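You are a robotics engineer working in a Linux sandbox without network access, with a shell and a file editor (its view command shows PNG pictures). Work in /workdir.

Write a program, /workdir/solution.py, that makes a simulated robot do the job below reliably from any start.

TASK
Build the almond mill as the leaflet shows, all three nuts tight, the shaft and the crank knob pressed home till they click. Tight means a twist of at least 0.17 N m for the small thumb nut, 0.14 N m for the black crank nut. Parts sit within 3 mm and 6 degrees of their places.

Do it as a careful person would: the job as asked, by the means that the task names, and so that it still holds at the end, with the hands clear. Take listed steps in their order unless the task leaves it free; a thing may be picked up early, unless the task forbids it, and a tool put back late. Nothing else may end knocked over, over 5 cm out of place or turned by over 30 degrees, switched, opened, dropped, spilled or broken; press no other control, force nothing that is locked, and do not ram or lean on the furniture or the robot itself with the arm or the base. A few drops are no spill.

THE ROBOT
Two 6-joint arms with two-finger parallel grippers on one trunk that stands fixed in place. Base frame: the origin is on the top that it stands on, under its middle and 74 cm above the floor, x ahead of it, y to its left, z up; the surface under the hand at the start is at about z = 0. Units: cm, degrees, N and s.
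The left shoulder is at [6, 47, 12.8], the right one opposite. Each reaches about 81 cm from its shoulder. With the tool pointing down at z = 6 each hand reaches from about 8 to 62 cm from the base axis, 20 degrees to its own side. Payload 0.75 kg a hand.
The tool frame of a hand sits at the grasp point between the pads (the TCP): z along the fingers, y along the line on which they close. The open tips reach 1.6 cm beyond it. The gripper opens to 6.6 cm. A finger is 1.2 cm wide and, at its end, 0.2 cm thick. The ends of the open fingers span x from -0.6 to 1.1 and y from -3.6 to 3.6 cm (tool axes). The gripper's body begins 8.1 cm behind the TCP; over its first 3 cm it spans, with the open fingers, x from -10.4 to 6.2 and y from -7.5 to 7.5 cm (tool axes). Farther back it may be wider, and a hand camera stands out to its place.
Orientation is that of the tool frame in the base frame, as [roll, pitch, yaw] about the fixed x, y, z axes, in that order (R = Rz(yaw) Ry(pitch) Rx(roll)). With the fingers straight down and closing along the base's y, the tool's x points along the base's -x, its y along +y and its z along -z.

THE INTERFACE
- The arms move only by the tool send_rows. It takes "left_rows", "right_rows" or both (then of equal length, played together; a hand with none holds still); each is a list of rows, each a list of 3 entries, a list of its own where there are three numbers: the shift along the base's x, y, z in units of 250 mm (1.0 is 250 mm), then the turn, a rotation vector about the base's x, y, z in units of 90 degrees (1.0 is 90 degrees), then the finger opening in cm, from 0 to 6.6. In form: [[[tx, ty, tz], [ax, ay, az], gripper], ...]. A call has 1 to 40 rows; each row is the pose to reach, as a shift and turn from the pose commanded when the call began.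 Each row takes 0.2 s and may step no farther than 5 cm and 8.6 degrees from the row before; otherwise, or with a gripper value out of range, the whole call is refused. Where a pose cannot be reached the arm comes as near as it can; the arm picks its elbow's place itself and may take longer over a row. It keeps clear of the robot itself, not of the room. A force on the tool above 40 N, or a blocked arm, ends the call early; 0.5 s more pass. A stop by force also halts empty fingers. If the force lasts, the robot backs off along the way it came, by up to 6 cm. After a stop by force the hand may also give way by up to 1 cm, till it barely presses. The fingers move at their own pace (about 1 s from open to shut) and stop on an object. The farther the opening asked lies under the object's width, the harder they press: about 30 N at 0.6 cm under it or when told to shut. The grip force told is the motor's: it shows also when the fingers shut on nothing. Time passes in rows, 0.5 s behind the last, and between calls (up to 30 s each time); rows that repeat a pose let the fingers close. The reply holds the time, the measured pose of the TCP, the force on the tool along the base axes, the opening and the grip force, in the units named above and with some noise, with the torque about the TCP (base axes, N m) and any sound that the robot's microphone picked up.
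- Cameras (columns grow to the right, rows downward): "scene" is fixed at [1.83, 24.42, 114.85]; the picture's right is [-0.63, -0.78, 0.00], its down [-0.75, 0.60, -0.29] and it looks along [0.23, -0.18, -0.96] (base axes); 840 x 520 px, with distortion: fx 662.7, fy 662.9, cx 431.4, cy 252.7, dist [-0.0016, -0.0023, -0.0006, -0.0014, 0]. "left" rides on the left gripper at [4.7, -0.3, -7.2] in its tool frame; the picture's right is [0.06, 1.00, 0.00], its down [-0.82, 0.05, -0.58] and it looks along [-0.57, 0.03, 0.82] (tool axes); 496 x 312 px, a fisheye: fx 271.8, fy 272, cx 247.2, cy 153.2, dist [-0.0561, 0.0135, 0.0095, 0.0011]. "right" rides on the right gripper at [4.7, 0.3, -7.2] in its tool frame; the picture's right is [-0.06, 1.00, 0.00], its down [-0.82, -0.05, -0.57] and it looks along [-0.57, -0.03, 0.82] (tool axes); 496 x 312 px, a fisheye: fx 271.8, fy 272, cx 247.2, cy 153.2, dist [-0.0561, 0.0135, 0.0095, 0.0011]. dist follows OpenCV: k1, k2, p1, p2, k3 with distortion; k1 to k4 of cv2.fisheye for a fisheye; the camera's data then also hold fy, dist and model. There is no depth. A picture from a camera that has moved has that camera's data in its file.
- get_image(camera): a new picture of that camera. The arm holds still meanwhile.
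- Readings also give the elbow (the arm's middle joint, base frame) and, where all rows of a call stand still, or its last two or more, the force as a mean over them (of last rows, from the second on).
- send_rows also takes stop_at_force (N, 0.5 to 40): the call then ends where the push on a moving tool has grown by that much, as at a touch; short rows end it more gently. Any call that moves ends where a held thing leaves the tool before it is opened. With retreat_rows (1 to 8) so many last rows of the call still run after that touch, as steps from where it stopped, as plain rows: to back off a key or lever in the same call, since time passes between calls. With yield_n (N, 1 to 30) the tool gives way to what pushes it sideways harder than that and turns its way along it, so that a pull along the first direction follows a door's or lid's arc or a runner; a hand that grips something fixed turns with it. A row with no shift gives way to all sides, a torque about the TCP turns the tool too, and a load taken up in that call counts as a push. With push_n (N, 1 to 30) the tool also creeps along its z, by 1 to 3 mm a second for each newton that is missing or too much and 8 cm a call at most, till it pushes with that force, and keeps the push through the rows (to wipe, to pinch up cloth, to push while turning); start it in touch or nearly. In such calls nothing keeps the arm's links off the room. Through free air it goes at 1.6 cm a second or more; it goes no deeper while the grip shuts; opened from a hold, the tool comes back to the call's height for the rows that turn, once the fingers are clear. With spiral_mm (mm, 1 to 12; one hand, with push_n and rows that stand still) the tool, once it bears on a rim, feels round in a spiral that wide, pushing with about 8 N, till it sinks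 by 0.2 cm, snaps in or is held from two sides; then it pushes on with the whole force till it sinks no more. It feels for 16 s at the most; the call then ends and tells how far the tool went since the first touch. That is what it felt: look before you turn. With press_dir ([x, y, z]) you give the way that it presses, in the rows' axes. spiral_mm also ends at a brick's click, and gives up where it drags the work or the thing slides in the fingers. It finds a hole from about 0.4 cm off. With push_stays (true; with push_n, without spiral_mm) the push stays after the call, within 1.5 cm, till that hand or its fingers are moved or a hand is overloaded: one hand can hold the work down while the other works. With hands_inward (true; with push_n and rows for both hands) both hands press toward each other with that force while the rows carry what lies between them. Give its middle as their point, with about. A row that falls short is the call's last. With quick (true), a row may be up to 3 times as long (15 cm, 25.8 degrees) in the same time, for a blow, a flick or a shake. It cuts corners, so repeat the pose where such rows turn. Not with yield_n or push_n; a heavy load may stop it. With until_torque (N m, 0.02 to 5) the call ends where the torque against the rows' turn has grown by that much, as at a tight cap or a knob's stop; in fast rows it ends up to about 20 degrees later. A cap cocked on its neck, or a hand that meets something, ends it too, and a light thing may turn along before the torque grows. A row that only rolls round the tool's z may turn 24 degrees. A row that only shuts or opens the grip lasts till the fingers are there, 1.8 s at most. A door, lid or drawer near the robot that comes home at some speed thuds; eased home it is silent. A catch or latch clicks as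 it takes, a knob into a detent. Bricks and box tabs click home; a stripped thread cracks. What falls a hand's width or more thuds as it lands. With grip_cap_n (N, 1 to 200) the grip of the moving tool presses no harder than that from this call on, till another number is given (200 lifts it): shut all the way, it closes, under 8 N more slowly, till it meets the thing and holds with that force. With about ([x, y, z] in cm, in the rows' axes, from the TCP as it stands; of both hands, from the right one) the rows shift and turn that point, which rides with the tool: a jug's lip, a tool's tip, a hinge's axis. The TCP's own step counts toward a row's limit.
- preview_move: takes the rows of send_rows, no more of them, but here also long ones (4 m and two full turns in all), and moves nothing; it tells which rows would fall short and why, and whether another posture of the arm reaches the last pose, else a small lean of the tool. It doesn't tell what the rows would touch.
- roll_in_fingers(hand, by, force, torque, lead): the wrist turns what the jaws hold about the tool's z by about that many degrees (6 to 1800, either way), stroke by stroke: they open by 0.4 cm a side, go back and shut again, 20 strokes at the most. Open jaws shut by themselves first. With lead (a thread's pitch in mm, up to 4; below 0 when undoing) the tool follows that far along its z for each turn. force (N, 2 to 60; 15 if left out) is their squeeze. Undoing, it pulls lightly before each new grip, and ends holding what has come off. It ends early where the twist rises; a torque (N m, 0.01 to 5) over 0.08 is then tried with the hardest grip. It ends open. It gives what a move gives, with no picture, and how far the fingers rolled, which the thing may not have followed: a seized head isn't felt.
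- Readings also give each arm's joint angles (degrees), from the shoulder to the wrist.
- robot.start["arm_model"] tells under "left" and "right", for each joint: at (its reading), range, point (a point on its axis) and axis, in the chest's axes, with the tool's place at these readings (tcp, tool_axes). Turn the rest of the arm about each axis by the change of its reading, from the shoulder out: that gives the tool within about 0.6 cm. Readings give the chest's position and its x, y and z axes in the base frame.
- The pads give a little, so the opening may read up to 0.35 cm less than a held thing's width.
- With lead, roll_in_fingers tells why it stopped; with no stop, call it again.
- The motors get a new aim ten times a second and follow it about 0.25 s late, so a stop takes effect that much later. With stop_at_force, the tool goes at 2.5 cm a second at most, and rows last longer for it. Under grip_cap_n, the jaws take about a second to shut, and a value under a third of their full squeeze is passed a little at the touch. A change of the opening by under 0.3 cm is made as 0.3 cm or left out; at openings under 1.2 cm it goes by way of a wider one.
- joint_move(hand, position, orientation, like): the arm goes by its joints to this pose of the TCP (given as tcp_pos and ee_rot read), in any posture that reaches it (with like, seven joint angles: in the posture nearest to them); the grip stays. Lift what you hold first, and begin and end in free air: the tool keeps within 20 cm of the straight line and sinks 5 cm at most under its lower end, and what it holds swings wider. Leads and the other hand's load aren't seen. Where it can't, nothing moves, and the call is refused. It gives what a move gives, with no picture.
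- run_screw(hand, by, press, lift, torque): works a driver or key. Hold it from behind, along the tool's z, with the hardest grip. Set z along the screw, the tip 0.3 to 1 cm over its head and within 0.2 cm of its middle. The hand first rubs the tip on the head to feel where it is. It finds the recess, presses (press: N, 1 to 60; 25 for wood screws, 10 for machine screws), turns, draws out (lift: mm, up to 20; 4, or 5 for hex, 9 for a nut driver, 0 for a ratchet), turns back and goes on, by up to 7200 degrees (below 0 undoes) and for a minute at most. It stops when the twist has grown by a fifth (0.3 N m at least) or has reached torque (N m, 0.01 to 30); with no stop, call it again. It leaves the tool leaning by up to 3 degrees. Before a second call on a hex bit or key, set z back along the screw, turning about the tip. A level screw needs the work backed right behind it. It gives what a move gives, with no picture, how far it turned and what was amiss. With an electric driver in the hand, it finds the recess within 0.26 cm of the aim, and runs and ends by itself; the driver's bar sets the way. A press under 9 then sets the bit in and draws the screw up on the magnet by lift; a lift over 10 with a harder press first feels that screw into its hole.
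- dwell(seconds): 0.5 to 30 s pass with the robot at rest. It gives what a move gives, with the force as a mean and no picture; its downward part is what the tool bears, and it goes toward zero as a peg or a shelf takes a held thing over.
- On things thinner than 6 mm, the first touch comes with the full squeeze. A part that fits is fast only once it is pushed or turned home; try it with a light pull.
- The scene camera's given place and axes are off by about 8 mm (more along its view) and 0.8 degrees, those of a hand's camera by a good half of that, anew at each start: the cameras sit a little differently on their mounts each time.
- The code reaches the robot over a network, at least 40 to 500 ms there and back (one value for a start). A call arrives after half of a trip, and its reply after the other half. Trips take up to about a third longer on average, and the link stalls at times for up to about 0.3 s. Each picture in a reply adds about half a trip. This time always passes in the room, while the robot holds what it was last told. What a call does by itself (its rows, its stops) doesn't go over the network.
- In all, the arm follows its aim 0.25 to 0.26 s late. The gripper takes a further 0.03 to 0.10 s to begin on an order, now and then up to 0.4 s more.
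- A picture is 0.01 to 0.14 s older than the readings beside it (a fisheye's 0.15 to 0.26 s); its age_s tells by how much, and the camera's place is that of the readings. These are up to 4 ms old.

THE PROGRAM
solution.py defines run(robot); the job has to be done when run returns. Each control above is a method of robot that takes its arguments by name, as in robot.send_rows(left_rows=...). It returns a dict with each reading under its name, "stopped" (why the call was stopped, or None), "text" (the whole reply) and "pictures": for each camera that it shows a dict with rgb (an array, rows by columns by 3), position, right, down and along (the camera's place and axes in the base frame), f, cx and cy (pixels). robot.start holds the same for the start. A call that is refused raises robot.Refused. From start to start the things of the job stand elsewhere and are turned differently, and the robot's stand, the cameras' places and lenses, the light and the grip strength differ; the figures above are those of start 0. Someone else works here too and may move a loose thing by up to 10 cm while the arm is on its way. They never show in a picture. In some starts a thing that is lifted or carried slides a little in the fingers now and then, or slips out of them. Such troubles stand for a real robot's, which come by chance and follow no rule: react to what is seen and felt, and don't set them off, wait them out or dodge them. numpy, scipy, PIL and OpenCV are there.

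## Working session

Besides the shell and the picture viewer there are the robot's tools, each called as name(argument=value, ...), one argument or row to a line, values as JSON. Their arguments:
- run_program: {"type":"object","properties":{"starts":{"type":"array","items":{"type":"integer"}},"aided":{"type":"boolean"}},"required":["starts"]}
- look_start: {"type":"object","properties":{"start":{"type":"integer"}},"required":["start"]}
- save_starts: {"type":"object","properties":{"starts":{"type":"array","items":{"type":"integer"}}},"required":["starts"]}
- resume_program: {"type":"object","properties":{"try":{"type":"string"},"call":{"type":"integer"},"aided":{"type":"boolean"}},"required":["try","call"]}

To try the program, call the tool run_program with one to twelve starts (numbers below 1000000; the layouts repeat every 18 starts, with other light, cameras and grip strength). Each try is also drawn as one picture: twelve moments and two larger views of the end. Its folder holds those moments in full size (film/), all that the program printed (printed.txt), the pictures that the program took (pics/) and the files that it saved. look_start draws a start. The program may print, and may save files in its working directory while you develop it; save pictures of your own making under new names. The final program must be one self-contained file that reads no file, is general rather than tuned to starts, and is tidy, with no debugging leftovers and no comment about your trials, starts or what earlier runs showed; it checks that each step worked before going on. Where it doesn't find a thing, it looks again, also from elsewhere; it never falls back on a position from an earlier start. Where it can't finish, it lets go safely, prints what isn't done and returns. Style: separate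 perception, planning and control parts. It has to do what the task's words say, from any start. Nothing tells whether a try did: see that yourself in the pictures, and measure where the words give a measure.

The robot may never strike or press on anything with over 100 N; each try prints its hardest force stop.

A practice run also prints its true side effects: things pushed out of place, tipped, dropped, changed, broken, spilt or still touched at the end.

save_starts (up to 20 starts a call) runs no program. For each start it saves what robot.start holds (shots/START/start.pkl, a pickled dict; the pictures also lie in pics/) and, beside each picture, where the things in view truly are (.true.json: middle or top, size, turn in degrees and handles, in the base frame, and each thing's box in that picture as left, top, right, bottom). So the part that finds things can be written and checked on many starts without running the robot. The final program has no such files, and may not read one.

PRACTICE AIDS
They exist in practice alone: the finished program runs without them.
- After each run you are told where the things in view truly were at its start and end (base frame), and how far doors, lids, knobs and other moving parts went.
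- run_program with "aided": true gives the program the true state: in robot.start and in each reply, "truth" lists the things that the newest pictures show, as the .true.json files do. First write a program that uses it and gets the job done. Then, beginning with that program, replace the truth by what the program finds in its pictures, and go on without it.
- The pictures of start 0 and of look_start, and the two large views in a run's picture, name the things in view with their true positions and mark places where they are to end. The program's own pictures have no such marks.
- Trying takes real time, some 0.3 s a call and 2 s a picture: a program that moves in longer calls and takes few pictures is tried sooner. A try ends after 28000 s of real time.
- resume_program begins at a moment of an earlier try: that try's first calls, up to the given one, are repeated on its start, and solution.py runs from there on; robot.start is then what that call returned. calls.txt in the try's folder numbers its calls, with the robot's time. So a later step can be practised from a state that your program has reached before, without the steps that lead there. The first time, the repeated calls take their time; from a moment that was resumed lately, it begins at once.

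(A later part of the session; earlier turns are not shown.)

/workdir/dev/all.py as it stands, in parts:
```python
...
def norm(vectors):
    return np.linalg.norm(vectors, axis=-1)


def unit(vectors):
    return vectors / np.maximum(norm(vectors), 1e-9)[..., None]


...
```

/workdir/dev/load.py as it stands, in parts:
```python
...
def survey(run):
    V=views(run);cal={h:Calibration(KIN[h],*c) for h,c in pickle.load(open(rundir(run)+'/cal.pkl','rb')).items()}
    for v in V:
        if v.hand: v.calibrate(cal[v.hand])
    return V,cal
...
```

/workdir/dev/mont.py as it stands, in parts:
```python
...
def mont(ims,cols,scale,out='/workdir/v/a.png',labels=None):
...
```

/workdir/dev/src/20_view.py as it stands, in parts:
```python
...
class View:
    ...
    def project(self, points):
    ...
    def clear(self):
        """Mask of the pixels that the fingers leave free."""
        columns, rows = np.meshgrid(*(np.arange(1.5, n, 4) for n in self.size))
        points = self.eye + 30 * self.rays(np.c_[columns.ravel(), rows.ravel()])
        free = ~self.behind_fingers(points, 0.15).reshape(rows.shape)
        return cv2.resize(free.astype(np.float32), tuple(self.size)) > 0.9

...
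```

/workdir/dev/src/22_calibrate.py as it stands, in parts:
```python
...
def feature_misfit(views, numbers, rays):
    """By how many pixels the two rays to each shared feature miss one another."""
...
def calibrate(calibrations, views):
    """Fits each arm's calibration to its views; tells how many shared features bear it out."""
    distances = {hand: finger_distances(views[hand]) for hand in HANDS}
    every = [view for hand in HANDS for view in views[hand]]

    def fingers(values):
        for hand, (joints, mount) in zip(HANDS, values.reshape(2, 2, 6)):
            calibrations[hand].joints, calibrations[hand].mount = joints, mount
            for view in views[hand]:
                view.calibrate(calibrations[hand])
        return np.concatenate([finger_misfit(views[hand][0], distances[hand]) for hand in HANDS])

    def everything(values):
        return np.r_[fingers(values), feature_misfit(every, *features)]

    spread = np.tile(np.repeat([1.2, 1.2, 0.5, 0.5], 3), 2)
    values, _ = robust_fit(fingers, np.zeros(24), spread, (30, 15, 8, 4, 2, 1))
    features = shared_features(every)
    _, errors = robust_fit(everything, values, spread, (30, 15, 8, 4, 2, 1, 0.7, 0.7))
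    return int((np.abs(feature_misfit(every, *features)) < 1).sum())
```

```bash
cd /workdir/dev; cat harness.py load.py x0.py x2.py x3.py x6.py caltest.py cal2.py survey_opt.py
```

```text
# ---- development harness ----
import pickle as _pk, time as _time, os as _os
np.set_printoptions(precision=2,suppress=True,linewidth=170)
_LOG=open('log.txt','w'); _N=[0]; TRUTH=[]
def log(*a): print('[%d]'%_N[0],*a,file=_LOG,flush=True)
_call=Link.call
def _c(self,control,**k):
    r=_call(self,control,**k); _N[0]+=1
    if r.get('truth'): TRUTH[:]=r['truth']
    if control!='get_image':
        h=k.get('hand') or ('left' if 'left_rows' in k else 'right')
        extra=[l for l in r['text'].split('\n') if not l.startswith(('left_','right_','chest','time_s','left joints','right joints'))]
        log('   .',control[:4],h[0],len(k.get(h+'_rows',())),{a:b for a,b in k.items() if 'rows' not in a and a!='hand'} or '','t',r['time_s'],r[h+'_tcp_pos'],'F',r[h+'_wrist_force'],'Tz',r[h+'_ft_torque'][2],'w',r[h+'_gripper_width'],r[h+'_grip_force'],*extra)
    return r
Link.call=_c
_vi=View.__init__
def _v(self,picture,calibration,*a):
    _vi(self,picture,calibration,*a); self.n=_N[0]
    _pk.dump((picture,calibration.joints,calibration.mount,calibration.kinematics and calibration.kinematics.sign,a,list(TRUTH)),open('v%d.pkl'%_N[0],'wb'))
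View.__init__=_v
def truth(kind,near=None):
    c=[t for t in TRUTH if t['name']==kind.name]
    if not c: return None
    t=min(c,key=lambda t:norm(np.array(t['centre'])-near[:3,3]) if near is not None else 0)
    return t['centre'],t['yaw'],t['tilt']
def show(kind,pose): return '%s yaw %.1f tilt %.1f'%(apply(pose,(0,-.8,2.35) if kind is DRAWER else kind.shape.middle),yaw_of(pose),tilt_of(pose))
_li=Link.__init__
def _l(self,robot):
    _li(self,robot)
    if 'arm_model' not in self.readings: log('no arm model');self.readings['arm_model']=_pk.load(open('/workdir/shots/0/start.pkl','rb'))['arm_model']
    TRUTH[:]=robot.start.get('truth') or []
Link.__init__=_l
import os
os.environ.setdefault('OMP_NUM_THREADS','1')
import glob,pickle,sys,time,json
exec(compile(''.join(open(f).read() for f in sorted(glob.glob('/workdir/dev/src/*.py'))),'/workdir/dev/all.py','exec'))
open('/workdir/dev/all.py','w').write(''.join(open(f).read() for f in sorted(glob.glob('/workdir/dev/src/*.py'))))
from mont import mont
np.set_printoptions(precision=2,suppress=True,linewidth=170)
ST=pickle.load(open('/workdir/shots/0/start.pkl','rb'))
KIN={h:Kinematics(ST['arm_model'][h],np.array([0,0,12.8])) for h in HANDS}
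def rundir(d): return sorted(glob.glob('/workdir/runs/*'))[-1] if d=='-' else glob.glob(f'/workdir/runs/{d}_*')[0]
def oldview(run,name,cal=None):
    d=pickle.load(open(f'{rundir(run)}/{name}.pkl','rb'));h=d['cam']
    if h=='scene': return View(d['pic'],Calibration())
    q=KIN[h].angles(d[h+'_joint angles'])
    v=View(d['pic'],cal[h] if cal else Calibration(KIN[h]),q,make_pose(d[h+'_tcp_pos'],KIN[h].forward(q)[:3,:3]),d[h+'_gripper_width']);v.hand=h;v.name=name
    return v
def overlay(v,items,z=3,crop=None,gamma=.6,others=(),pad=12,size=None):
    im=(255*(v.rgb/255.)**gamma).astype(np.uint8);P=[]
    for sh,T in items: P.append(outline(v,sh,T,[o for o in list(items)+list(others) if o[1] is not T],spacing=3).pixels)
    x0=y0=0
    if crop is not None:
        a=v.project(apply(items[crop][1],items[crop][0].hull));c=(a.min(0)+a.max(0))/2;r=min((a.max(0)-a.min(0)).max()/2+pad,156)
        x0,y0=np.clip(c-r,0,v.size-2*r).astype(int);im=im[y0:y0+int(2*r),x0:x0+int(2*r)]
        if size: z=size/im.shape[0]
    im=cv2.resize(im,None,fx=z,fy=z,interpolation=cv2.INTER_CUBIC)
    for p,col in zip(P,itertools.cycle([(255,0,0),(0,255,255),(255,0,255),(0,0,255)])):
        for u in p: cv2.circle(im,tuple(np.rint(((u-(x0,y0)+.5)*z-.5)*8).astype(int).tolist()),5,col,-1,cv2.LINE_AA,3)
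    return im[::-1,::-1] if v.fisheye else im
def view(run,n):
    pic,j,m,sg,a,tr=pickle.load(open(f'{rundir(run)}/v{n}.pkl','rb'))
    h=None if sg is None else 'left' if sg<0 else 'right'
    v=View(pic,Calibration(KIN.get(h),j,m),*a);v.truth=tr;v.hand=h;v.n=n;return v
def views(run): return [view(run,n) for n in sorted(int(os.path.basename(f)[1:-4]) for f in glob.glob(rundir(run)+'/v*.pkl'))]
def rundir(d): return sorted(glob.glob('/workdir/runs/*'))[-1] if d=='-' else f'/workdir/runs/{d}' if '_' in d else glob.glob(f'/workdir/runs/{d}_*')[0]
KINDS={k.name:k for k in list(globals().values()) if isinstance(k,Kind)}
def true_pose(t):
    k=KINDS[t['name']];return upright(t['centre'],t['yaw'])@shift(*-(np.array((0,-.8,2.35)) if k is DRAWER else k.shape.middle))
def truths(V):
    D={(t['name'],tuple(t['centre'])):t for v in V for t in v.truth if t['name'] in KINDS};out=[]
    for t in D.values():
        P=true_pose(t);k=KINDS[t['name']];P[2,3]=.4 if k in(PANEL,SHAFT) else 0;out.append(Thing(k,P))
    return out
def survey(run):
    V=views(run);cal={h:Calibration(KIN[h],*c) for h,c in pickle.load(open(rundir(run)+'/cal.pkl','rb')).items()}
    for v in V:
        if v.hand: v.calibrate(cal[v.hand])
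    return V,cal
def dots(im,u,col=(255,0,0),z=1,r=1):
    im=np.ascontiguousarray(im)
    for p in u: cv2.circle(im,tuple(np.rint(((p+.5)*z-.5)*8).astype(int).tolist()),int(8*r),col,-1,cv2.LINE_AA,3)
    return im
def setup(robot):
    global link,arms,things,plan,T
    link=Link(robot);arms={h:Arm(link,h) for h in HANDS}
    for h,(j,m) in _pk.load(open('/workdir/dev/cal0.pkl','rb')).items(): arms[h].calibration.joints=j;arms[h].calibration.mount=m
    T=dict(base=(BASE,35.1,9.8,0,-81),drawer=(DRAWER,14.6,10.35,0,-176),deck=(DECK,44.5,48.55,0,-111.3),nut=(THUMB_NUT,22.7,31.75,0,0),nut2=(THUMB_NUT,12.6,36.4,0,0),bnut=(CRANK_NUT,33.35,24.1,0,0),bush=(BUSH,49.26,7.4,0,0),knob=(KNOB,31.2,39.44,0,0),
      cone=(CONE,43,-15.2,0,0),ring=(RING,15.9,-8.8,0,0),spacer=(SPACER,18.7,-27.5,0,0),worm=(WORM,24.9,-25.8,0,0),peg=(PEG,29.2,-10.5,0,0),hopper=(HOPPER,53.96,-20.16,0,0),bridge=(BRIDGE,39.65,-25.6,0,146),crank=(CRANK,17.2,-1.4,0,178.9),
      p0=(PANEL,40.55,26.6,.4,-90),p1=(PANEL,44.55,26.6,.4,-90),p2=(PANEL,48.55,26.6,.4,-90),rack=(RACK,44.55,26.6,0,-90),holder=(HOLDER,47.6,-3.35,0,0),shaft=(SHAFT,47.6,-3.35,.4,0))
    T={k:Thing(v[0],upright(v[1:4],v[4])) for k,v in T.items()};things=list(T.values())
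    plan=Planner({h:a.kinematics for h,a in arms.items()},things)
def others(t): return [o.body for o in things if o is not t and flat_distance(o.pose,t.pose)<15]
def travel(arm,end,held=None,thing=None):
    load=None if held is None else apply(held,thing.kind.shape.hull)
    arm.follow(plan.route(arm.hand,arm.tool,end,max(arm.opening,arm.ordered_opening),load,[thing] if held is not None else ()),pace=3.8 if held is None else 3)
def pick(arm,t,ch,lift=4):
    k=t.kind;rel=inverse(t.pose)@ch.tool
    arm.ordered_opening=6.6;travel(arm,plan.within_reach(arm.hand,raised(ch.tool,10 if k is SHAFT else 5)))
    arm.stay()
    v=arm.look();f=locate([v],k.shape,t.pose,1.0,4 if k.period else 0,others(t));t.pose=f.pose
    log('seen',k.name,show(k,f.pose),'sup %.2f'%f.support,'truth',truth(k,f.pose))
    tool=t.pose@rel;arm.ordered_opening=ch.grip.opening
    if arm.opening-ch.grip.opening>2: arm.stay()
    ok=arm.descend(tool,.1,.08);log('at grasp',ok,arm.tool[:3,3]-tool[:3,3],rotation_between(tool,arm.tool))
    arm.set_opening(0);held=inverse(arm.tool)@t.pose;log('closed',arm.opening,'nominal',ch.grip.width,arm.tool[:3,3]-tool[:3,3])
    held=shift(y=-apply(held@rel@inverse(ch.grip.tool(ch.tilt)),ch.grip.point)[1])@held
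    arm.move(raised(arm.tool,lift),pace=1)
    return inhand(arm,t,held)
def inhand(arm,t,held,v=None):
    k=t.kind;v=v or arm.look();pivot=inverse(held)@shift(*PAD)
    f=refine([v],k.shape,held,(.2,.1,.1,3,4,3),pivot=pivot,reach=8,carried=True)
    d=inverse(shift(*PAD))@f.pose@inverse(held)@shift(*PAD)
    log('held',k.name,'d',d[:3,3],rotation_between(np.eye(4),d),'sup %.2f'%f.support,f.count,show(k,v.tool@f.pose),'truth',truth(k,v.tool@f.pose))
    _pk.dump((k.name,v.tool@held,v.tool@f.pose),open('h%d.pkl'%v.n,'wb'))
    return turn_z(rotation_between(np.eye(4),d)[2])@held if k.period else held
STEPS=(('p0',upright((0,5.3,1.6),0),5,3),('p1',upright((5.3,0,1.6),90),5,3),('p2',upright((-5.3,0,1.6),90),5,3),('drawer',upright((0,-.75,1.6)),5,4),('deck',upright((0,0,6.6)),2.4,4),
 ('nut',upright((5.5,5.5,7.6)),1.4,4),('nut2',upright((-5.5,-5.5,7.6)),1.4,4),('shaft',shift(z=7),1.2,4),('cone',shift(z=8.2),10.3,4),('ring',shift(z=7.6),10.9,4),('worm',shift(z=10.3),8.2,4),('hopper',shift(z=8.8),9.7,4),
 ('bridge',shift(z=13),5,4),('bush',shift(z=13.5),5,4),('crank',shift(z=15),3.5,4),('spacer',shift(z=16.2),2.3,4),('bnut',shift(z=17),1.5,4),('knob',shift(6.95,0,15.7),1.6,4))
def done(upto):
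    b=T['base'];b.pose=upright((35.11,9.80,.05),-80.8)
    for n,g,_,_ in STEPS:
        T[n].pose=b.pose@g;T[n].grip=T[n].kind.grips[0]
        if n==upto: break
def step(n): return [s for s in STEPS if s[0]==n][0]
def zfix(arm,t):
    tr=truth(t.kind,arm.tool@t.held)
    if tr:
        dz=tr[0][2]-apply(arm.tool@t.held,t.kind.shape.middle)[2]
        if abs(dz)>1.5: raise Setback('dropped')
        if abs(dz)>.25: log('SLID',dz);t.held=inverse(arm.tool)@raised(arm.tool@t.held,dz);return dz
    return 0
def jiggle(arm,target,rows=24,amp=(1.3,.8,1.2),per=(12,4.8,8)):
    a=arm.angles;b=arm.angles_for(target);lead=arm.past_friction([b])[0]-b
    k=np.arange(1,rows+1)[:,None];Q=a+lead+(b-a)*k/rows
    Q[:,3:]+=np.array(amp)*np.sin(2*np.pi*k/np.array(per))
    return arm.play([*Q,Q[-1]],touching=True)
def rep(arm,t,tool,s):
    h=arm.tool[2,3]-tool[2,3];log(s,'h %.2f'%h,'xy',(arm.tool-tool)[:2,3],'F',arm.force,'truth',truth(t.kind,arm.tool@t.held));return h
def lower(arm,t,tool,rise):
    arm.look();tool=raised(tool,-zfix(arm,t));t.tool=tool
    arm.descend(raised(tool,rise+.35),.08,.15)
    log('hover',t.kind.name,'believed',show(t.kind,arm.tool@t.held),'truth',truth(t.kind,arm.tool@t.held),'base',truth(BASE))
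    v=arm.look();_pk.dump((t.kind.name,v.tool@t.held,T['base'].pose),open('h%d.pkl'%v.n,'wb'))
    h=rep(arm,t,tool,'at');stuck=0
    for k in range(30):
        h0=h
        if h>rise-.35 or arm.force[2]>5.5: jiggle(arm,raised(tool,h-.35));h=rep(arm,t,tool,'jig')
        else: arm.move(raised(tool,h-1.5 if h>2.5 else h-.4),pace=.6,touching=True);h=rep(arm,t,tool,'down')
        stuck=stuck+1 if h0-h<.1 else 0
        if stuck>=2: return h
def roll(arm,to,step=22,**k):
    a=arm.aim;n=int(np.ceil(abs(to-a[5])/step))
    return arm.play([np.r_[a[:5],x] for x in np.linspace(a[5],to,n+1)[1:]],**k)
def press(arm,t):
    for n in (6,12,20,28):
        arm.stay(6,push_n=n,press_dir=[0,0,-1]);rep(arm,t,t.tool,'press %d'%n);log(sorted(link.readings),link.replies[-1][-300:])
        if 'click' in link.replies[-1]: break
def park(arm):
    s=1 if arm.hand=='left' else -1
    arm.ordered_opening=6.6;travel(arm,shift(30,32*s,22)@turn_z(-30*s)@DOWN)
def hand_over(t,spot):
    arm=arms['right'];goal=upright(spot,yaw_of(t.pose))
    ch=plan.transfer('right',t,goal,4,(0,));log('== handover',t.kind.name,ch.cost)
    t.held=pick(arm,t,ch);t.grip=ch.grip
    cost,tool=plan.best_turn('right',t.kind,goal,inverse(t.held),ch.grip.width+.8,4,[t])
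    travel(arm,raised(tool,3),t.held,t);arm.look();tool=raised(tool,-zfix(arm,t));arm.descend(tool,.3,.1);arm.move(raised(tool,-.2),touching=True)
    t.pose=goal;leave(arm,t)
def fit_part(arm,t,goal,rise,tilts=(0,),lift=4):
    goal=T['base'].pose@goal
    ch=plan.transfer(arm.hand,t,goal,rise+1,tilts);log('=====',t.kind.name,ch.cost,ch.tilt)
    t.held=pick(arm,t,ch,lift)
    cost,tool=plan.best_turn(arm.hand,t.kind,goal,inverse(t.held),ch.grip.width+.8,rise+1,[t])
    travel(arm,raised(tool,rise+3),t.held,t)
    ok=lower(arm,t,tool,rise);log('lowered',ok)
    t.pose=goal;t.grip=ch.grip
    return ok
def leave(arm,t,up=4):
    arm.set_opening(t.grip.width+.9);arm.move(raised(arm.tool,up));arm.set_opening(6.6);v=arm.look()
    f=locate([v],t.kind.shape,t.pose,.5,3 if t.kind.period else 0,others(t),lift=.2)
    log('left',show(t.kind,f.pose),'sup %.2f'%f.support,'goal',show(t.kind,t.pose),'truth',truth(t.kind,t.pose),truth(BASE))
def see_base(arm):
    b=T['base'];vs=[]
    for yaw in (-20,-100):
        arm.ordered_opening=6.6;travel(arm,shift(*b.pose[:2,3],21)@turn_z(yaw)@turn_y(10)@DOWN@shift(4,0,0));arm.stay();vs.append(arm.look())
        f=locate(vs[-1:],BASE.shape,b.pose,1,4,others(b));log('base',show(BASE,f.pose),f.support,truth(BASE))
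    f=locate(vs,BASE.shape,b.pose,1,4,others(b));log('base both',show(BASE,f.pose),f.support,truth(BASE));b.pose=f.pose
    return vs
KP=np.array([43,265,227,78,37,10.4])
def strain(arm,q,F,point=PAD):
    K=arm.kinematics;J=np.array([(apply(K.forward(q+e*.01),point)-apply(K.forward(q),point))/np.radians(.01)/100 for e in np.eye(6)])
    tq=J@np.array(F,float);return np.degrees(tq/KP)+np.clip(tq/.3,-1,1)*JOINT_PLAY
def press(arm,t,forces=range(3,31,3)):
    tool=make_pose((*t.tool[:2,3],arm.tool[2,3]),t.tool[:3,:3]);q=arm.angles_for(tool)
    for n in forces:
        arm.play([q+strain(arm,q,(0,0,-n))]*3,touching=True);h=rep(arm,t,t.tool,'press %d'%n)
        if 'click' in link.replies[-1]: log(sorted(link.readings));return True
        if arm.tool[2,3]<tool[2,3]-1: break
def run(robot):
    setup(robot);arm=arms['left'];done('nut');arm.ordered_opening=0
    t=T['shaft'];t.pose=upright((35.1,9.7,7.05));t.held=inverse(arm.tool)@t.pose;t.tool=arm.tool
    q=arm.angles;arm.order=arm._order_for(q+strain(arm,q,(0,0,-3)))
    press(arm,t,range(4,25,2))
    arm.set_opening(3);arm.move(raised(arm.tool,10),touching=True);arm.anchor();arm.set_opening(6.6);arm.look();log(truth(SHAFT),truth(BASE),truth(DECK))
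SURVEY={'left':[(32,8,28,70,10,-10),(27,33,24,100,30,-10),(29,34,22,60,20,-30),(23,7,26,0,40,-10),(36,40,29,40,20,0),(43,22,27,0,-20,-10),(37,2,23,-30,-20,0),(25,43,27,-110,30,0),(39,36,29,-180,40,-30),(12,20,21,110,30,-20)],
'right':[(41,1,25,-170,40,0),(44,-18,26,-170,40,30),(31,-22,22,90,30,0),(35,-4,30,40,-20,0),(39,-27,23,-60,40,10),(36,-3,21,-40,20,10),(25,-26,24,-110,40,0),(23,-17,26,-120,40,-20)]}
REST={'left':(34,42,26,0,0,0),'right':(30,-36,26,20,0,0)}
def station(p): return shift(*p[:3])@turn_z(p[3])@turn_y(p[4])@turn_x(p[5])@DOWN
def run(robot):
    link=Link(robot);arms={h:Arm(link,h) for h in HANDS};plan=Planner({h:a.kinematics for h,a in arms.items()},[])
    def go(h,p): arms[h].follow(plan.route(h,arms[h].tool,station(p),6.6),rest=1)
    def scene(): View(link.call('get_image',camera='scene')['pictures']['scene'],Calibration())
    for h in HANDS: go(h,REST[h]);arms[h].anchor()
    scene()
    for h in HANDS:
        for k,p in enumerate(SURVEY[h]):
            go(h,p);arms[h].look()
        arms[h].set_opening(2.5);arms[h].look();arms[h].ordered_opening=6.6
        if h=='left': scene()
        go(h,REST[h])
from load import *
from multiprocessing import Pool
def one(s):
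    V=views(f'023_start{s}');t0=time.time();cal={h:Calibration(KIN[h]) for h in HANDS}
    vs={h:[v for v in V if v.hand==h and v.opening>6] for h in HANDS};n=calibrate(cal,vs);dt=time.time()-t0
    pickle.dump({h:(c.joints,c.mount) for h,c in cal.items()},open(f'/workdir/runs/023_start{s}/cal.pkl','wb'))
    T=truths(V);o=f'{s} n={n} t={dt:.1f} things {len(T)}'
    for h in HANDS:
        A=[];B=[]
        for t in T:
            if t.kind in(PANEL,SHAFT,WORM): continue
            c=apply(t.pose,t.kind.shape.middle);w=[v for v in vs[h] if v.shows(c[None],.2)[0] and norm(v.eye-c)<48]
            if len(w)<3: continue
            f=locate(w,t.kind.shape,t.pose,1.0,2 if t.kind.period else 0,lift=.5)
            if f.support>.55: A.append(t.pose[:3,3]);B.append(f.pose[:3,3])
        A=np.array(A);B=np.array(B);R=Rotation.align_vectors((A-A.mean(0))*(1,1,0),(B-B.mean(0))*(1,1,0))[0];e=R.apply(B-B.mean(0))-(A-A.mean(0))
        pl=np.linalg.lstsq(np.c_[np.ones(len(A)),A[:,:2]-(30,10)],B[:,2],rcond=None)[0]
        c=[v for v in V if v.hand==h and v.opening<6][0];c.calibrate(cal[h]);fm=finger_misfit(vs[h][0],finger_distances(vs[h]));cm=finger_misfit(c,finger_distances([c]))
        o+=f'\n  {h[0]} {cal[h].joints} {cal[h].mount} k={len(A)} off {(B-A).mean(0)[:2]} xy {norm(e[:,:2]).mean():.2f} z {pl[0]:.2f} sl {np.degrees(pl[1:])} fing {np.median(abs(fm)):.2f} {np.median(abs(cm)):.2f}'
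    return o
with Pool(2) as p:
    for o in p.imap(one,range(18,30)): print(o)
from load import *
from multiprocessing import Pool
def torque(K,q):
    R3=lambda T:T[:3,:3];B=R3(turn_z(q[0]));s=K.shoulder;u=B@R3(turn_y(q[1]));e=K.elbow(q);F=B@R3(turn_y(q[1]+q[2]));w=e+F[:,2]*K.fore
    G=F@R3(turn_z(q[3]));R=G@R3(turn_y(q[4])@turn_z(q[5]))
    ms=[(.79,s+u@[2,0,22.6]),(.32,e+F[:,2]*10.6),(.41,e+F[:,2]*25),(.115,w+R[:,2]*4.6),(.6,w+R@[-.7,0,10.5])]
    t=lambda o,a,m:sum(np.cross(p-o,[0,0,-9.81*x])@a for x,p in m)/100
    return np.array([0,t(s,B[:,1],ms),t(e,B[:,1],ms[1:]),t(w,F[:,2],ms[3:]),t(w,G[:,1],ms[3:]),t(w,R[:,2],ms[4:])])
def one(s):
    V,cal=survey(f'023_start{s}');vs={h:[v for v in V if v.hand==h and v.opening>6] for h in HANDS};E=vs['left']+vs['right']
    D={h:finger_distances(vs[h]) for h in HANDS};F=shared_features(E);o=f'{s} {len(F[0])} perview {np.bincount(F[0].ravel())}'
    for k,v in enumerate(E): v.t=torque(KIN[v.hand],v.angles);v.d=np.sign(v.angles-E[k-1].angles)
    for names in (['off'],['off','comp'],['off','back'],['off','dir'],['off','gain']):
        n=len(names)*6+6
        def res(x):
            for v in E:
                y=x[n*(v.hand=='right'):][:n];f={'off':np.ones(6),'comp':v.t*.3,'back':np.tanh(v.t/.05)*[0,0,0,1,1,1],'dir':v.d,'gain':np.radians(v.angles)}
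                v.calibrate(Calibration(KIN[v.hand],(y[6:].reshape(-1,6)*[f[k] for k in names]).sum(0),y[:6]))
            return np.r_[np.tile(np.concatenate([finger_misfit(vs[h][0],D[h]) for h in HANDS])/3,40),feature_misfit(E,*F)]
        x=np.concatenate([np.r_[cal[h].mount,cal[h].joints,np.zeros(n-12)] for h in HANDS]);sp=np.tile(np.r_[[.5]*6,1.2,.4,.4,2.5,1.5,2,[.5]*(n-12)],2)
        x,e=robust_fit(res,x,sp,(4,2,1,.7,.7));e=e[-len(F[0]):]
        o+=f'\n  {names[-1]:5} cost {np.log1p((e/.5)**2).sum():.0f} med {np.median(abs(e)):.3f} L {x[n-6:n]} R {x[-6:]}'
    return o
if __name__=='__main__':
  with Pool(2) as p:
    for o in p.imap(one,(18,19,23,24,25,27)): print(o)
from load import *
rng=np.random.default_rng(int(sys.argv[1]))
def mk(h):
    q=KIN[h].angles(ST[h+'_joint angles']);tool=make_pose(ST[h+'_tcp_pos'],KIN[h].forward(q)[:3,:3])
    v=View(ST['pictures'][h],Calibration(KIN[h]),q,tool,6.6);return v,inverse(tool)@v.pose,v.clear
M={h:mk(h) for h in HANDS};plan=Planner(KIN,[])
def pose(p): return shift(*p[:3])@turn_z(p[3])@turn_y(p[4])@turn_x(p[5])@DOWN
G=np.array([(x,y,0.5) for x in np.arange(0,66,3) for y in np.arange(-36,58,3) if not(x>50 and -10<y<32) and norm(np.array([x-3,abs(y)-47]))>12 and x*x+y*y>36])
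LF=np.array([(50+t*.57,y,t*.82) for t in np.arange(2,28,5) for y in np.arange(-8,34,5)])
TP=G[rng.choice(len(G),25)]
def vis(h,cam,P):
    v=M[h][0];v.pose=cam;v.eye=cam[:3,3];u=v.project(P);ok=((u>10)&(u<v.size-11)).all(1);u=np.clip(u,0,v.size-1).astype(int)
    return ok&ER[h][u[:,1],u[:,0]]
ER={h:cv2.erode(M[h][2].astype(np.uint8),np.ones((21,21)))>0 for h in HANDS}
X=np.vstack([LF,TP])
C={h:[] for h in HANDS}
for h in HANDS:
    while len(C[h])<900:
        p=(rng.integers(12,46),rng.integers(-2,44) if h=='left' else rng.integers(-28,4),rng.integers(20,31),rng.integers(-18,18)*10,rng.integers(-4,5)*10,rng.integers(-3,4)*10)
        t=pose(p)
        if plan.posture_cost(h,t)>.75: continue
        b=apply(t,HAND_POINTS)
        if norm(b[:,:2]).min()<14 or b[:,1].max()>52 or b[:,0].max()>54 or b[:,2].min()<19: continue
        q=KIN[h].solve(t);cam=t@M[h][1];d=G-cam[:3,3];w=vis(h,cam,G)*np.minimum(1,(36/norm(d))**2)*np.clip((-unit(d)[:,2]-.4)/.3,0,1)
        d=X-cam[:3,3];wx=vis(h,cam,X)*np.minimum(1,(35/norm(d))**2)*np.r_[np.clip((unit(d[:len(LF)])@(.82,0,-.57)-.55)/.25,0,1),np.ones(len(TP))*.3]
        def dirs(x,dX=0): c=KIN[h].forward(q+x[:6])@M[h][1]@twist(x[6:]);return unit(apply(inverse(c),X+dX))*272/.6*wx[:,None]
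        r=dirs(np.zeros(12));J=np.zeros((len(X),3,24));o=12*(h=='right')
        for k in range(12): J[:,:,o+k]=(dirs(np.eye(12)[k]*1e-3)-r)/1e-3
        B=np.stack([(dirs(np.zeros(12),e*1e-3)-r)/1e-3 for e in np.eye(3)],2)
        C[h].append((p,w,np.einsum('nij,nik->jk',J,J),np.einsum('nij,nik->njk',B,J),np.einsum('nij,nik->njk',B,B),q))
# what matters: tool tilt, z, and xy differences at work poses
E=[]
for h in HANDS:
    for p in ((35,10,12,0,0,0),(25,30,3,90,0,0),(45,40,3,-90,0,0),(20,5,3,180,0,0)):
        t=pose(p if h=='left' else (p[0],-p[1],*p[2:]));q=KIN[h].solve(t);J=np.zeros((9,24))
        for k in range(12):
            x=np.eye(12)[k]*1e-3;T=KIN[h].forward(q+x[:6]);m=M[h][1]@twist(x[6:])@inverse(M[h][1])
            J[:,k+12*(h=='right')]=np.r_[(T-t)[:3,3]*(.4,.4,1),rotation_between(t,T)*(.3,.3,0),2*(apply(m,(0,0,8))-(0,0,8))]/1e-3*(1 if h=='left' else .6)
        E.append(J)
E=np.vstack(E)
P0=np.eye(24)
for i,h in enumerate(HANDS):
    F=both_fingers([p for e in FINGER_EDGES for p in e],6.6);f=lambda x:unit(apply(inverse(M[h][1]@twist(x)),F)).ravel()*272/1.5
    J=np.array([(f(e*1e-3)-f(0*e))/1e-3 for e in np.eye(6)]);P0[12*i+6:12*i+12,12*i+6:12*i+12]+=J@J.T
def score(S,verb=False):
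    w=sum(c[1] for c in S);A=sum(c[2] for c in S);W=sum(c[3] for c in S);V=sum(c[4] for c in S)+np.eye(3)*1e-4
    H=P0+A-np.einsum('nij,nik->jk',W,np.linalg.solve(V,W));var=np.einsum('ij,ji->i',E,np.linalg.solve(H,E.T))
    if verb: print('cover',np.percentile(w,[1,5,25,50]),'sd mm',(np.sqrt(var)*10).reshape(8,9)[[0,4]])
    return np.exp(-1.2*w).mean()*6+np.sqrt(var.mean())*10
hs=['left']*10+['right']*7;S=[C[h][rng.integers(900)] for h in hs]
for it in range(4):
    for i,h in enumerate(hs): S[i]=min(C[h],key=lambda c:score(S[:i]+[c]+S[i+1:]))
print(score(S,True))
for h in HANDS:
    for c in sorted([c for c,k in zip(S,hs) if k==h],key=lambda c:c[5][5]): print(h,tuple(map(int,c[0])),c[5].round())
```

View /workdir/start0/pics/000_scene.png

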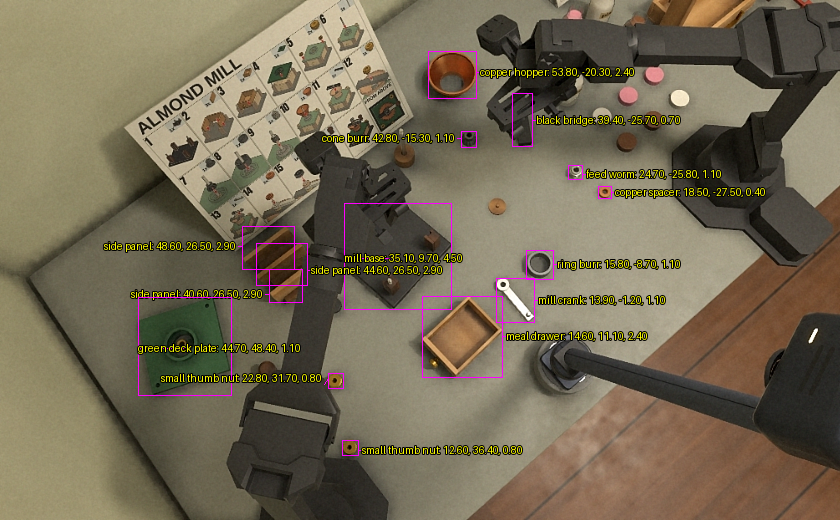

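```bash
cd /workdir/dev; python3 - <<'E'
s=open('src/22_calibrate.py').read()
s=s.replace("""        return np.r_[fingers(values), feature_misfit(every, *features)]
""","""        return np.r_[np.tile(fingers(values) / 3, 40), feature_misfit(every, *features)]
""")
s=s.replace("spread = np.tile(np.repeat([1.2, 1.2, 0.5, 0.5], 3), 2)","spread = np.tile([1.2, 0.4, 0.4, 2.5, 1.5, 2.0] + [0.5] * 6, 2)")
open('src/22_calibrate.py','w').write(s)
E
time python3 caltest.py
```

```text
18 n=2364 t=4.5 things 16
  l [ 0.82 -0.01 -0.26 -1.36  0.76  1.67] [-0.19  0.41  0.3  -0.6  -0.5   0.3 ] k=5 off [-0.01  0.04] xy 0.04 z -0.01 sl [0.3  0.11] fing 0.21 0.26
  r [ 0.55 -0.04  0.   -1.25 -0.94  1.86] [ 0.41  0.13  0.61  0.22 -0.35  0.04] k=5 off [0.3 0.1] xy 0.03 z 0.00 sl [0.39 0.07] fing 0.15 0.50
19 n=3119 t=7.5 things 17
  l [1.05 0.4  0.07 0.58 0.76 0.26] [-0.02  0.05 -0.02 -0.23  0.6  -0.45] k=8 off [0.14 0.49] xy 0.04 z -0.14 sl [-0.46 -0.18] fing 0.10 0.54
  r [ 0.62  0.4  -0.52  1.59 -2.98 -2.51] [-0.14 -0.29 -0.02 -0.03  0.22  0.35] k=5 off [0.65 0.76] xy 0.06 z -0.55 sl [ 0.06 -0.78] fing 0.19 0.34
20 n=2062 t=5.8 things 16
  l [ 1.09  0.03 -0.58 -1.85  2.31 -1.02] [-0.09 -0.29  0.87 -0.4   0.01  0.36] k=5 off [-0.29  0.05] xy 0.02 z 0.09 sl [0.02 0.29] fing 0.15 0.68
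  r [ 1.63  0.03  0.16 -3.54 -1.3   1.6 ] [-0.05  0.39  0.94 -0.49  0.24  0.06] k=5 off [0.02 0.09] xy 0.04 z 0.17 sl [0.2  0.44] fing 0.18 0.75
21 n=2159 t=5.1 things 17
  l [ 0.96 -0.    0.41 -0.85  0.39  2.73] [ 0.05 -0.05  0.08 -0.59  0.28  0.36] k=4 off [-0.17  0.16] xy 0.05 z 0.01 sl [-0.01 -0.39] fing 0.15 1.05
  r [-0.7   0.12  0.35  3.25 -1.55  0.66] [ 0.04 -0.05  0.12 -0.27 -0.06  0.26] k=7 off [0.16 0.42] xy 0.04 z -0.25 sl [-0.3   0.06] fing 0.11 1.19
22 n=2349 t=6.6 things 16
  l [-0.65  0.01 -0.21  1.65  0.58  0.15] [ 0.16 -0.32 -0.07 -0.11  0.37  0.25] k=5 off [-0.11  0.02] xy 0.05 z 0.13 sl [ 0.05 -0.13] fing 0.17 0.58
  r [ 1.81  0.02  0.14 -4.76 -0.85 -3.25] [ 0.26 -0.19  0.95 -0.25  0.36  0.28] k=5 off [-0.03 -0.19] xy 0.07 z 0.09 sl [0.2  0.16] fing 0.23 0.60
23 n=2267 t=6.6 things 16
  l [ 0.86  0.15 -0.01 -2.25 -0.34  3.6 ] [ 0.49  0.14  0.06 -0.26 -0.17  0.02] k=4 off [ 0.08 -0.13] xy 0.02 z -0.13 sl [-0.07  0.1 ] fing 0.15 0.50
  r [ 0.83  0.52 -0.17 -2.52 -0.25  1.08] [ 0.15 -0.12 -0.62  0.06 -0.53  0.83] k=6 off [ 0.07 -0.09] xy 0.06 z -0.32 sl [-0.17 -0.23] fing 0.13 0.25
24 n=1930 t=6.9 things 16
  l [ 0.81  0.16 -0.04 -2.49 -0.64  0.81] [-0.34  0.09  0.02 -0.51 -0.19 -0.07] k=5 off [ 0.23 -0.2 ] xy 0.05 z -0.21 sl [0.03 0.14] fing 0.25 1.62
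  r [-2.5  -0.08 -0.21  5.87  1.54 -1.25] [ 0.47 -0.39 -0.    0.1   0.46  0.08] k=8 off [0.06 0.04] xy 0.07 z -0.56 sl [ 0.6  -0.73] fing 0.21 0.65
25 n=3248 t=6.1 things 16
  l [-1.98  0.06 -0.16  4.93 -0.43 -2.8 ] [-0.11 -0.38  0.22 -0.02  0.24  0.3 ] k=4 off [0.13 0.21] xy 0.04 z 0.05 sl [-0.15  0.05] fing 0.21 0.59
  r [ 0.68 -0.23  0.48 -2.11 -0.4  -0.39] [ 0.57  0.38 -0.67 -0.51  0.07  0.42] k=8 off [-0.07 -0.11] xy 0.04 z 0.15 sl [0.06 0.17] fing 0.20 0.27
26 n=2840 t=5.8 things 16
  l [ 0.68 -0.32 -0.24 -1.22  1.29 -2.69] [ 0.16 -0.39 -0.07 -0.48  0.45  0.07] k=2 off [-0.14  0.08] xy 0.01 z 0.00 sl [0.26 0.62] fing 0.15 0.64
  r [ 0.28 -0.37  0.35 -0.3  -0.53 -2.24] [ 0.03 -0.2  -0.35 -0.22  0.13 -0.09] k=6 off [-0.04  0.11] xy 0.04 z 0.31 sl [0.22 0.38] fing 0.19 0.88
27 n=2062 t=6.5 things 16
  l [-0.75  0.38 -0.35  3.07  3.04  1.37] [-0.02 -0.06  0.18 -0.41 -0.19 -0.07] k=3 off [-0.92  0.26] xy 0.04 z 0.34 sl [-0.58 -0.35] fing 0.09 0.62
  r [ 0.71 -0.06  0.37 -0.75  0.39 -3.75] [-0.33  0.07 -0.06  0.24  0.5   0.02] k=8 off [-0.64  0.2 ] xy 0.08 z 0.04 sl [-0.    0.11] fing 0.16 0.16
28 n=2076 t=5.0 things 16
  l [-0.3   0.25 -0.21  1.61  0.93  1.06] [ 0.37  0.28 -0.86 -0.2   0.04 -0.35] k=6 off [-0.24  0.16] xy 0.05 z -0.01 sl [-0.07  0.03] fing 0.11 0.26
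  r [-1.05 -0.12  0.05  3.43  0.65  2.67] [ 0.26  0.06  0.87 -0.22  0.11 -0.16] k=5 off [-0.25  0.31] xy 0.09 z -0.26 sl [ 0.05 -0.48] fing 0.17 0.39
29 n=1968 t=6.7 things 16
  l [ 1.29 -0.07 -0.11 -3.39  0.08  0.69] [ 0.16 -0.22  0.45 -0.42  0.07  0.28] k=4 off [ 0.02 -0.15] xy 0.02 z 0.38 sl [ 1.02 -1.17] fing 0.19 0.49
  r [-0.98  0.13 -0.34  2.34  0.63 -1.62] [-0.1  -0.16  0.15 -0.31  0.45  0.23] k=8 off [0.06 0.08] xy 0.06 z -0.21 sl [-0.03 -0.31] fing 0.13 0.41/workdir/dev/caltest.py:16: UserWarning: Optimal rotation is not uniquely or poorly defined for the given sets of vectors.
  A=np.array(A);B=np.array(B);R=Rotation.align_vectors((A-A.mean(0))*(1,1,0),(B-B.mean(0))*(1,1,0))[0];e=R.apply(B-B.mean(0))-(A-A.mean(0))

real	0m52.183s
user	1m37.876s
sys	0m1.139s
```

```bash
cd /workdir/dev; cat mont.py; cat > t.py <<'E'
from load import *
V,cal=survey('023_start'+sys.argv[1])
mont([v.rgb[::-1,::-1] if v.fisheye else cv2.resize(v.rgb,(496,312)) for v in V if not v.hand or v.opening>6],4)
E
python3 t.py 21
```

```text
import sys,pickle,cv2,numpy as np,glob,os
def last(): return sorted(glob.glob('/workdir/runs/*'))[-1]
def mont(ims,cols,scale,out='/workdir/v/a.png',labels=None):
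    ims=[cv2.resize(i,None,fx=scale,fy=scale,interpolation=cv2.INTER_CUBIC if scale>=1 else cv2.INTER_AREA) for i in ims]
    h=max(i.shape[0] for i in ims);w=max(i.shape[1] for i in ims)
    rows=(len(ims)+cols-1)//cols
    o=np.zeros((rows*h,cols*w,3),np.uint8)
    for k,i in enumerate(ims):
        y,x=k//cols*h,k%cols*w
        o[y:y+i.shape[0],x:x+i.shape[1]]=i
        if labels: cv2.putText(o,str(labels[k]),(x+3,y+14),0,.5,(255,255,0),1)
    cv2.imwrite(out,o[:,:,::-1])
if __name__=='__main__':
    d=sys.argv[1]; d=last() if d=='-' else glob.glob(f'/workdir/runs/{d}*')[0]
    ims=[pickle.load(open(f'{d}/{n}.pkl','rb'))['pic']['rgb'][::-1,::-1] for n in sys.argv[5:]]
    g=float(sys.argv[4]); ims=[(255*(i/255.)**g).astype(np.uint8) for i in ims]
    mont(ims,int(sys.argv[2]),float(sys.argv[3]),labels=sys.argv[5:])Traceback (most recent call last):
  File "/workdir/dev/t.py", line 3, in <module>
    mont([v.rgb[::-1,::-1] if v.fisheye else cv2.resize(v.rgb,(496,312)) for v in V if not v.hand or v.opening>6],4)
    ~~~~^^^^^^^^^^^^^^^^^^^^^^^^^^^^^^^^^^^^^^^^^^^^^^^^^^^^^^^^^^^^^^^^^^^^^^^^^^^^^^^^^^^^^^^^^^^^^^^^^^^^^^^^^^^^
TypeError: mont() missing 1 required positional argument: 'scale'
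```

View /workdir/v/a.png

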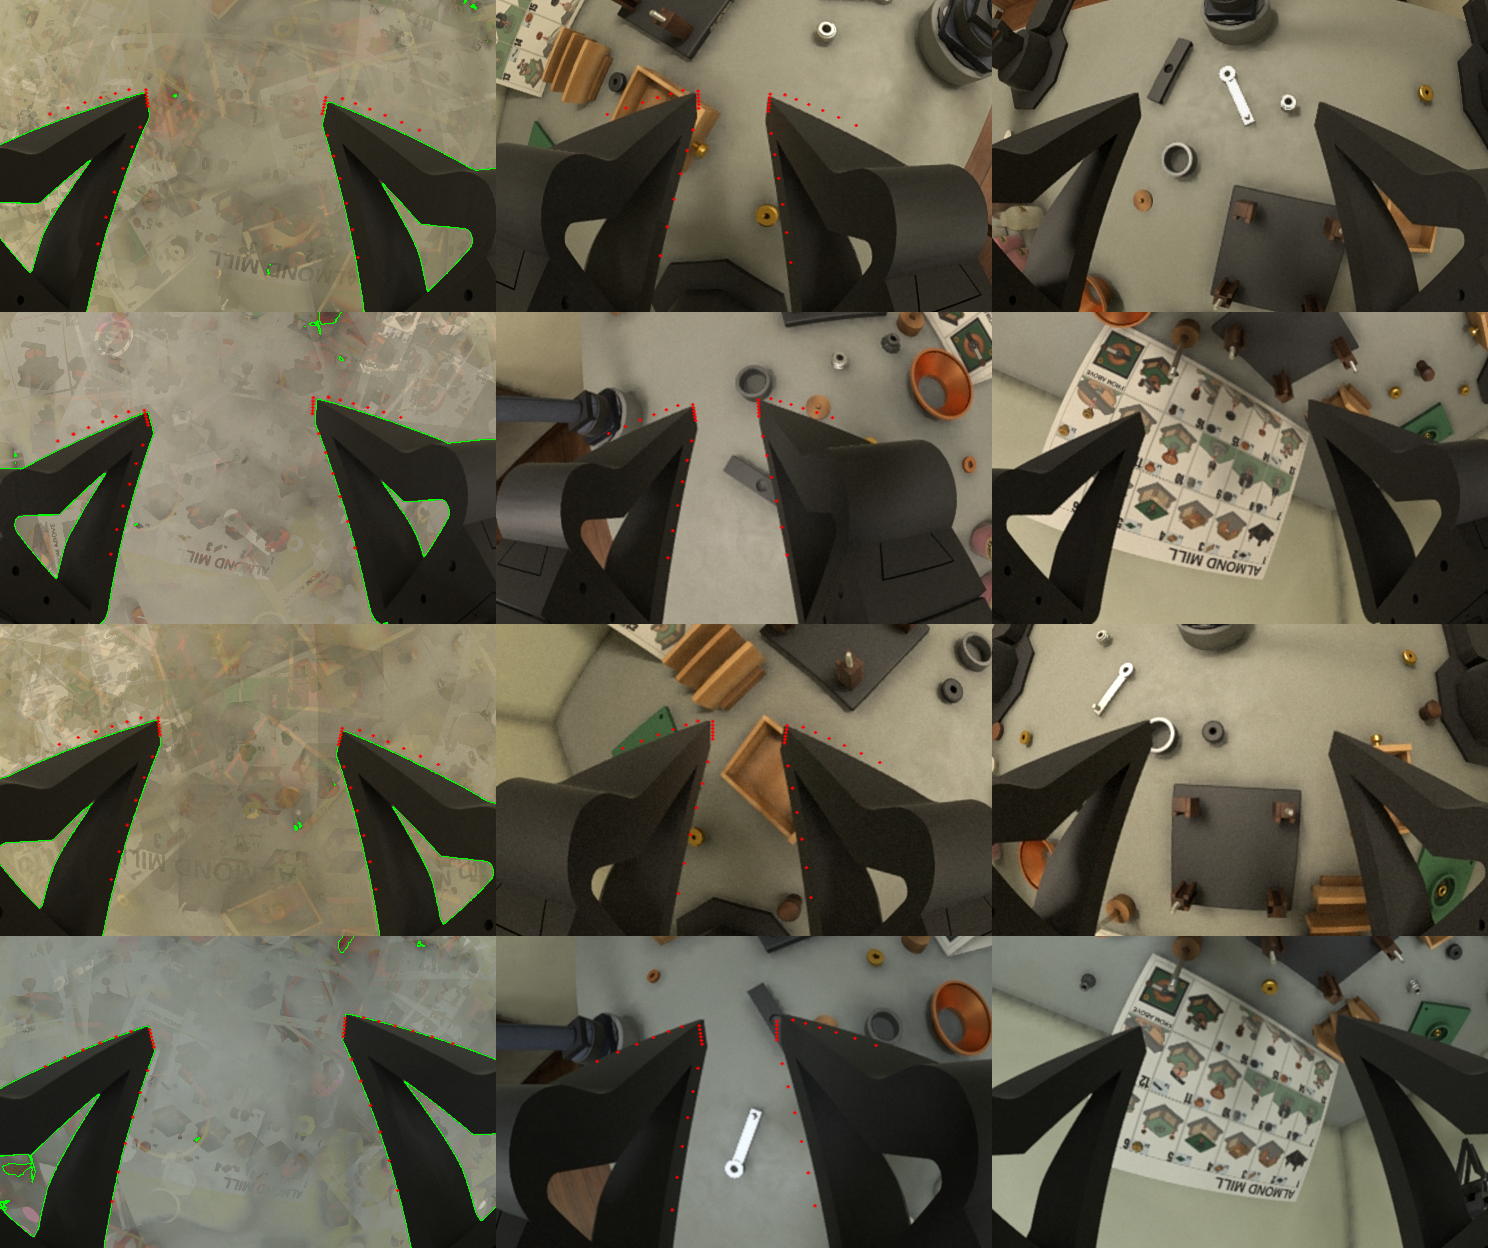

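```bash
cd /workdir/dev; cat > t.py <<'E'
from load import *
xs=np.arange(-4,70,.2);ys=np.arange(-42,62,.2)
G=np.stack(np.meshgrid(xs,ys,indexing='ij'),-1)
def ortho(V,z):
    P=np.dstack([G,np.full(G.shape[:2],z)]);out=[]
    for v in V:
        u=v.project(P).astype(np.float32);d=P-v.eye
        ok=cv2.remap(v.clear.astype(np.uint8),u,None,cv2.INTER_NEAREST)>0
        ok&=(unit(d)[...,2]<-.5)
        t=cv2.remap(v.tones,u,None,cv2.INTER_LINEAR)
        if ok.sum()<2000: continue
        t-=np.median(t[ok],0);t[~ok]=np.nan;out.append(t)
    return np.array(out)
ims=[]
for s in sys.argv[1:]:
    V,cal=survey('023_start'+s);V=[v for v in V if v.hand and v.opening>6]
    O=ortho(V,.8);m=np.nan_to_num(np.nanmedian(O,0));n=(~np.isnan(O[...,0])).sum(0)
    L,a,b=np.moveaxis(m,2,0);rgb=np.exp(np.dstack([L+a/2+b/3,L-a/2+b/3,L-2*b/3]))*150-20
    ims+=[np.clip(rgb,0,255).astype(np.uint8)[::-1,::-1]]
    f=np.nan_to_num(np.nanmin(norm(O*(1,2,2)),0));ims+=[np.dstack([np.clip(f*400,0,255)]*2+[n*20]).astype(np.uint8)[::-1,::-1]]
mont(ims,2,1.3)
E
python3 t.py 21 19 24 2>&1 | grep -v -i warn
```

```text
  O=ortho(V,.8);m=np.nan_to_num(np.nanmedian(O,0));n=(~np.isnan(O[...,0])).sum(0)
  f=np.nan_to_num(np.nanmin(norm(O*(1,2,2)),0));ims+=[np.dstack([np.clip(f*400,0,255)]*2+[n*20]).astype(np.uint8)[::-1,::-1]]
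```

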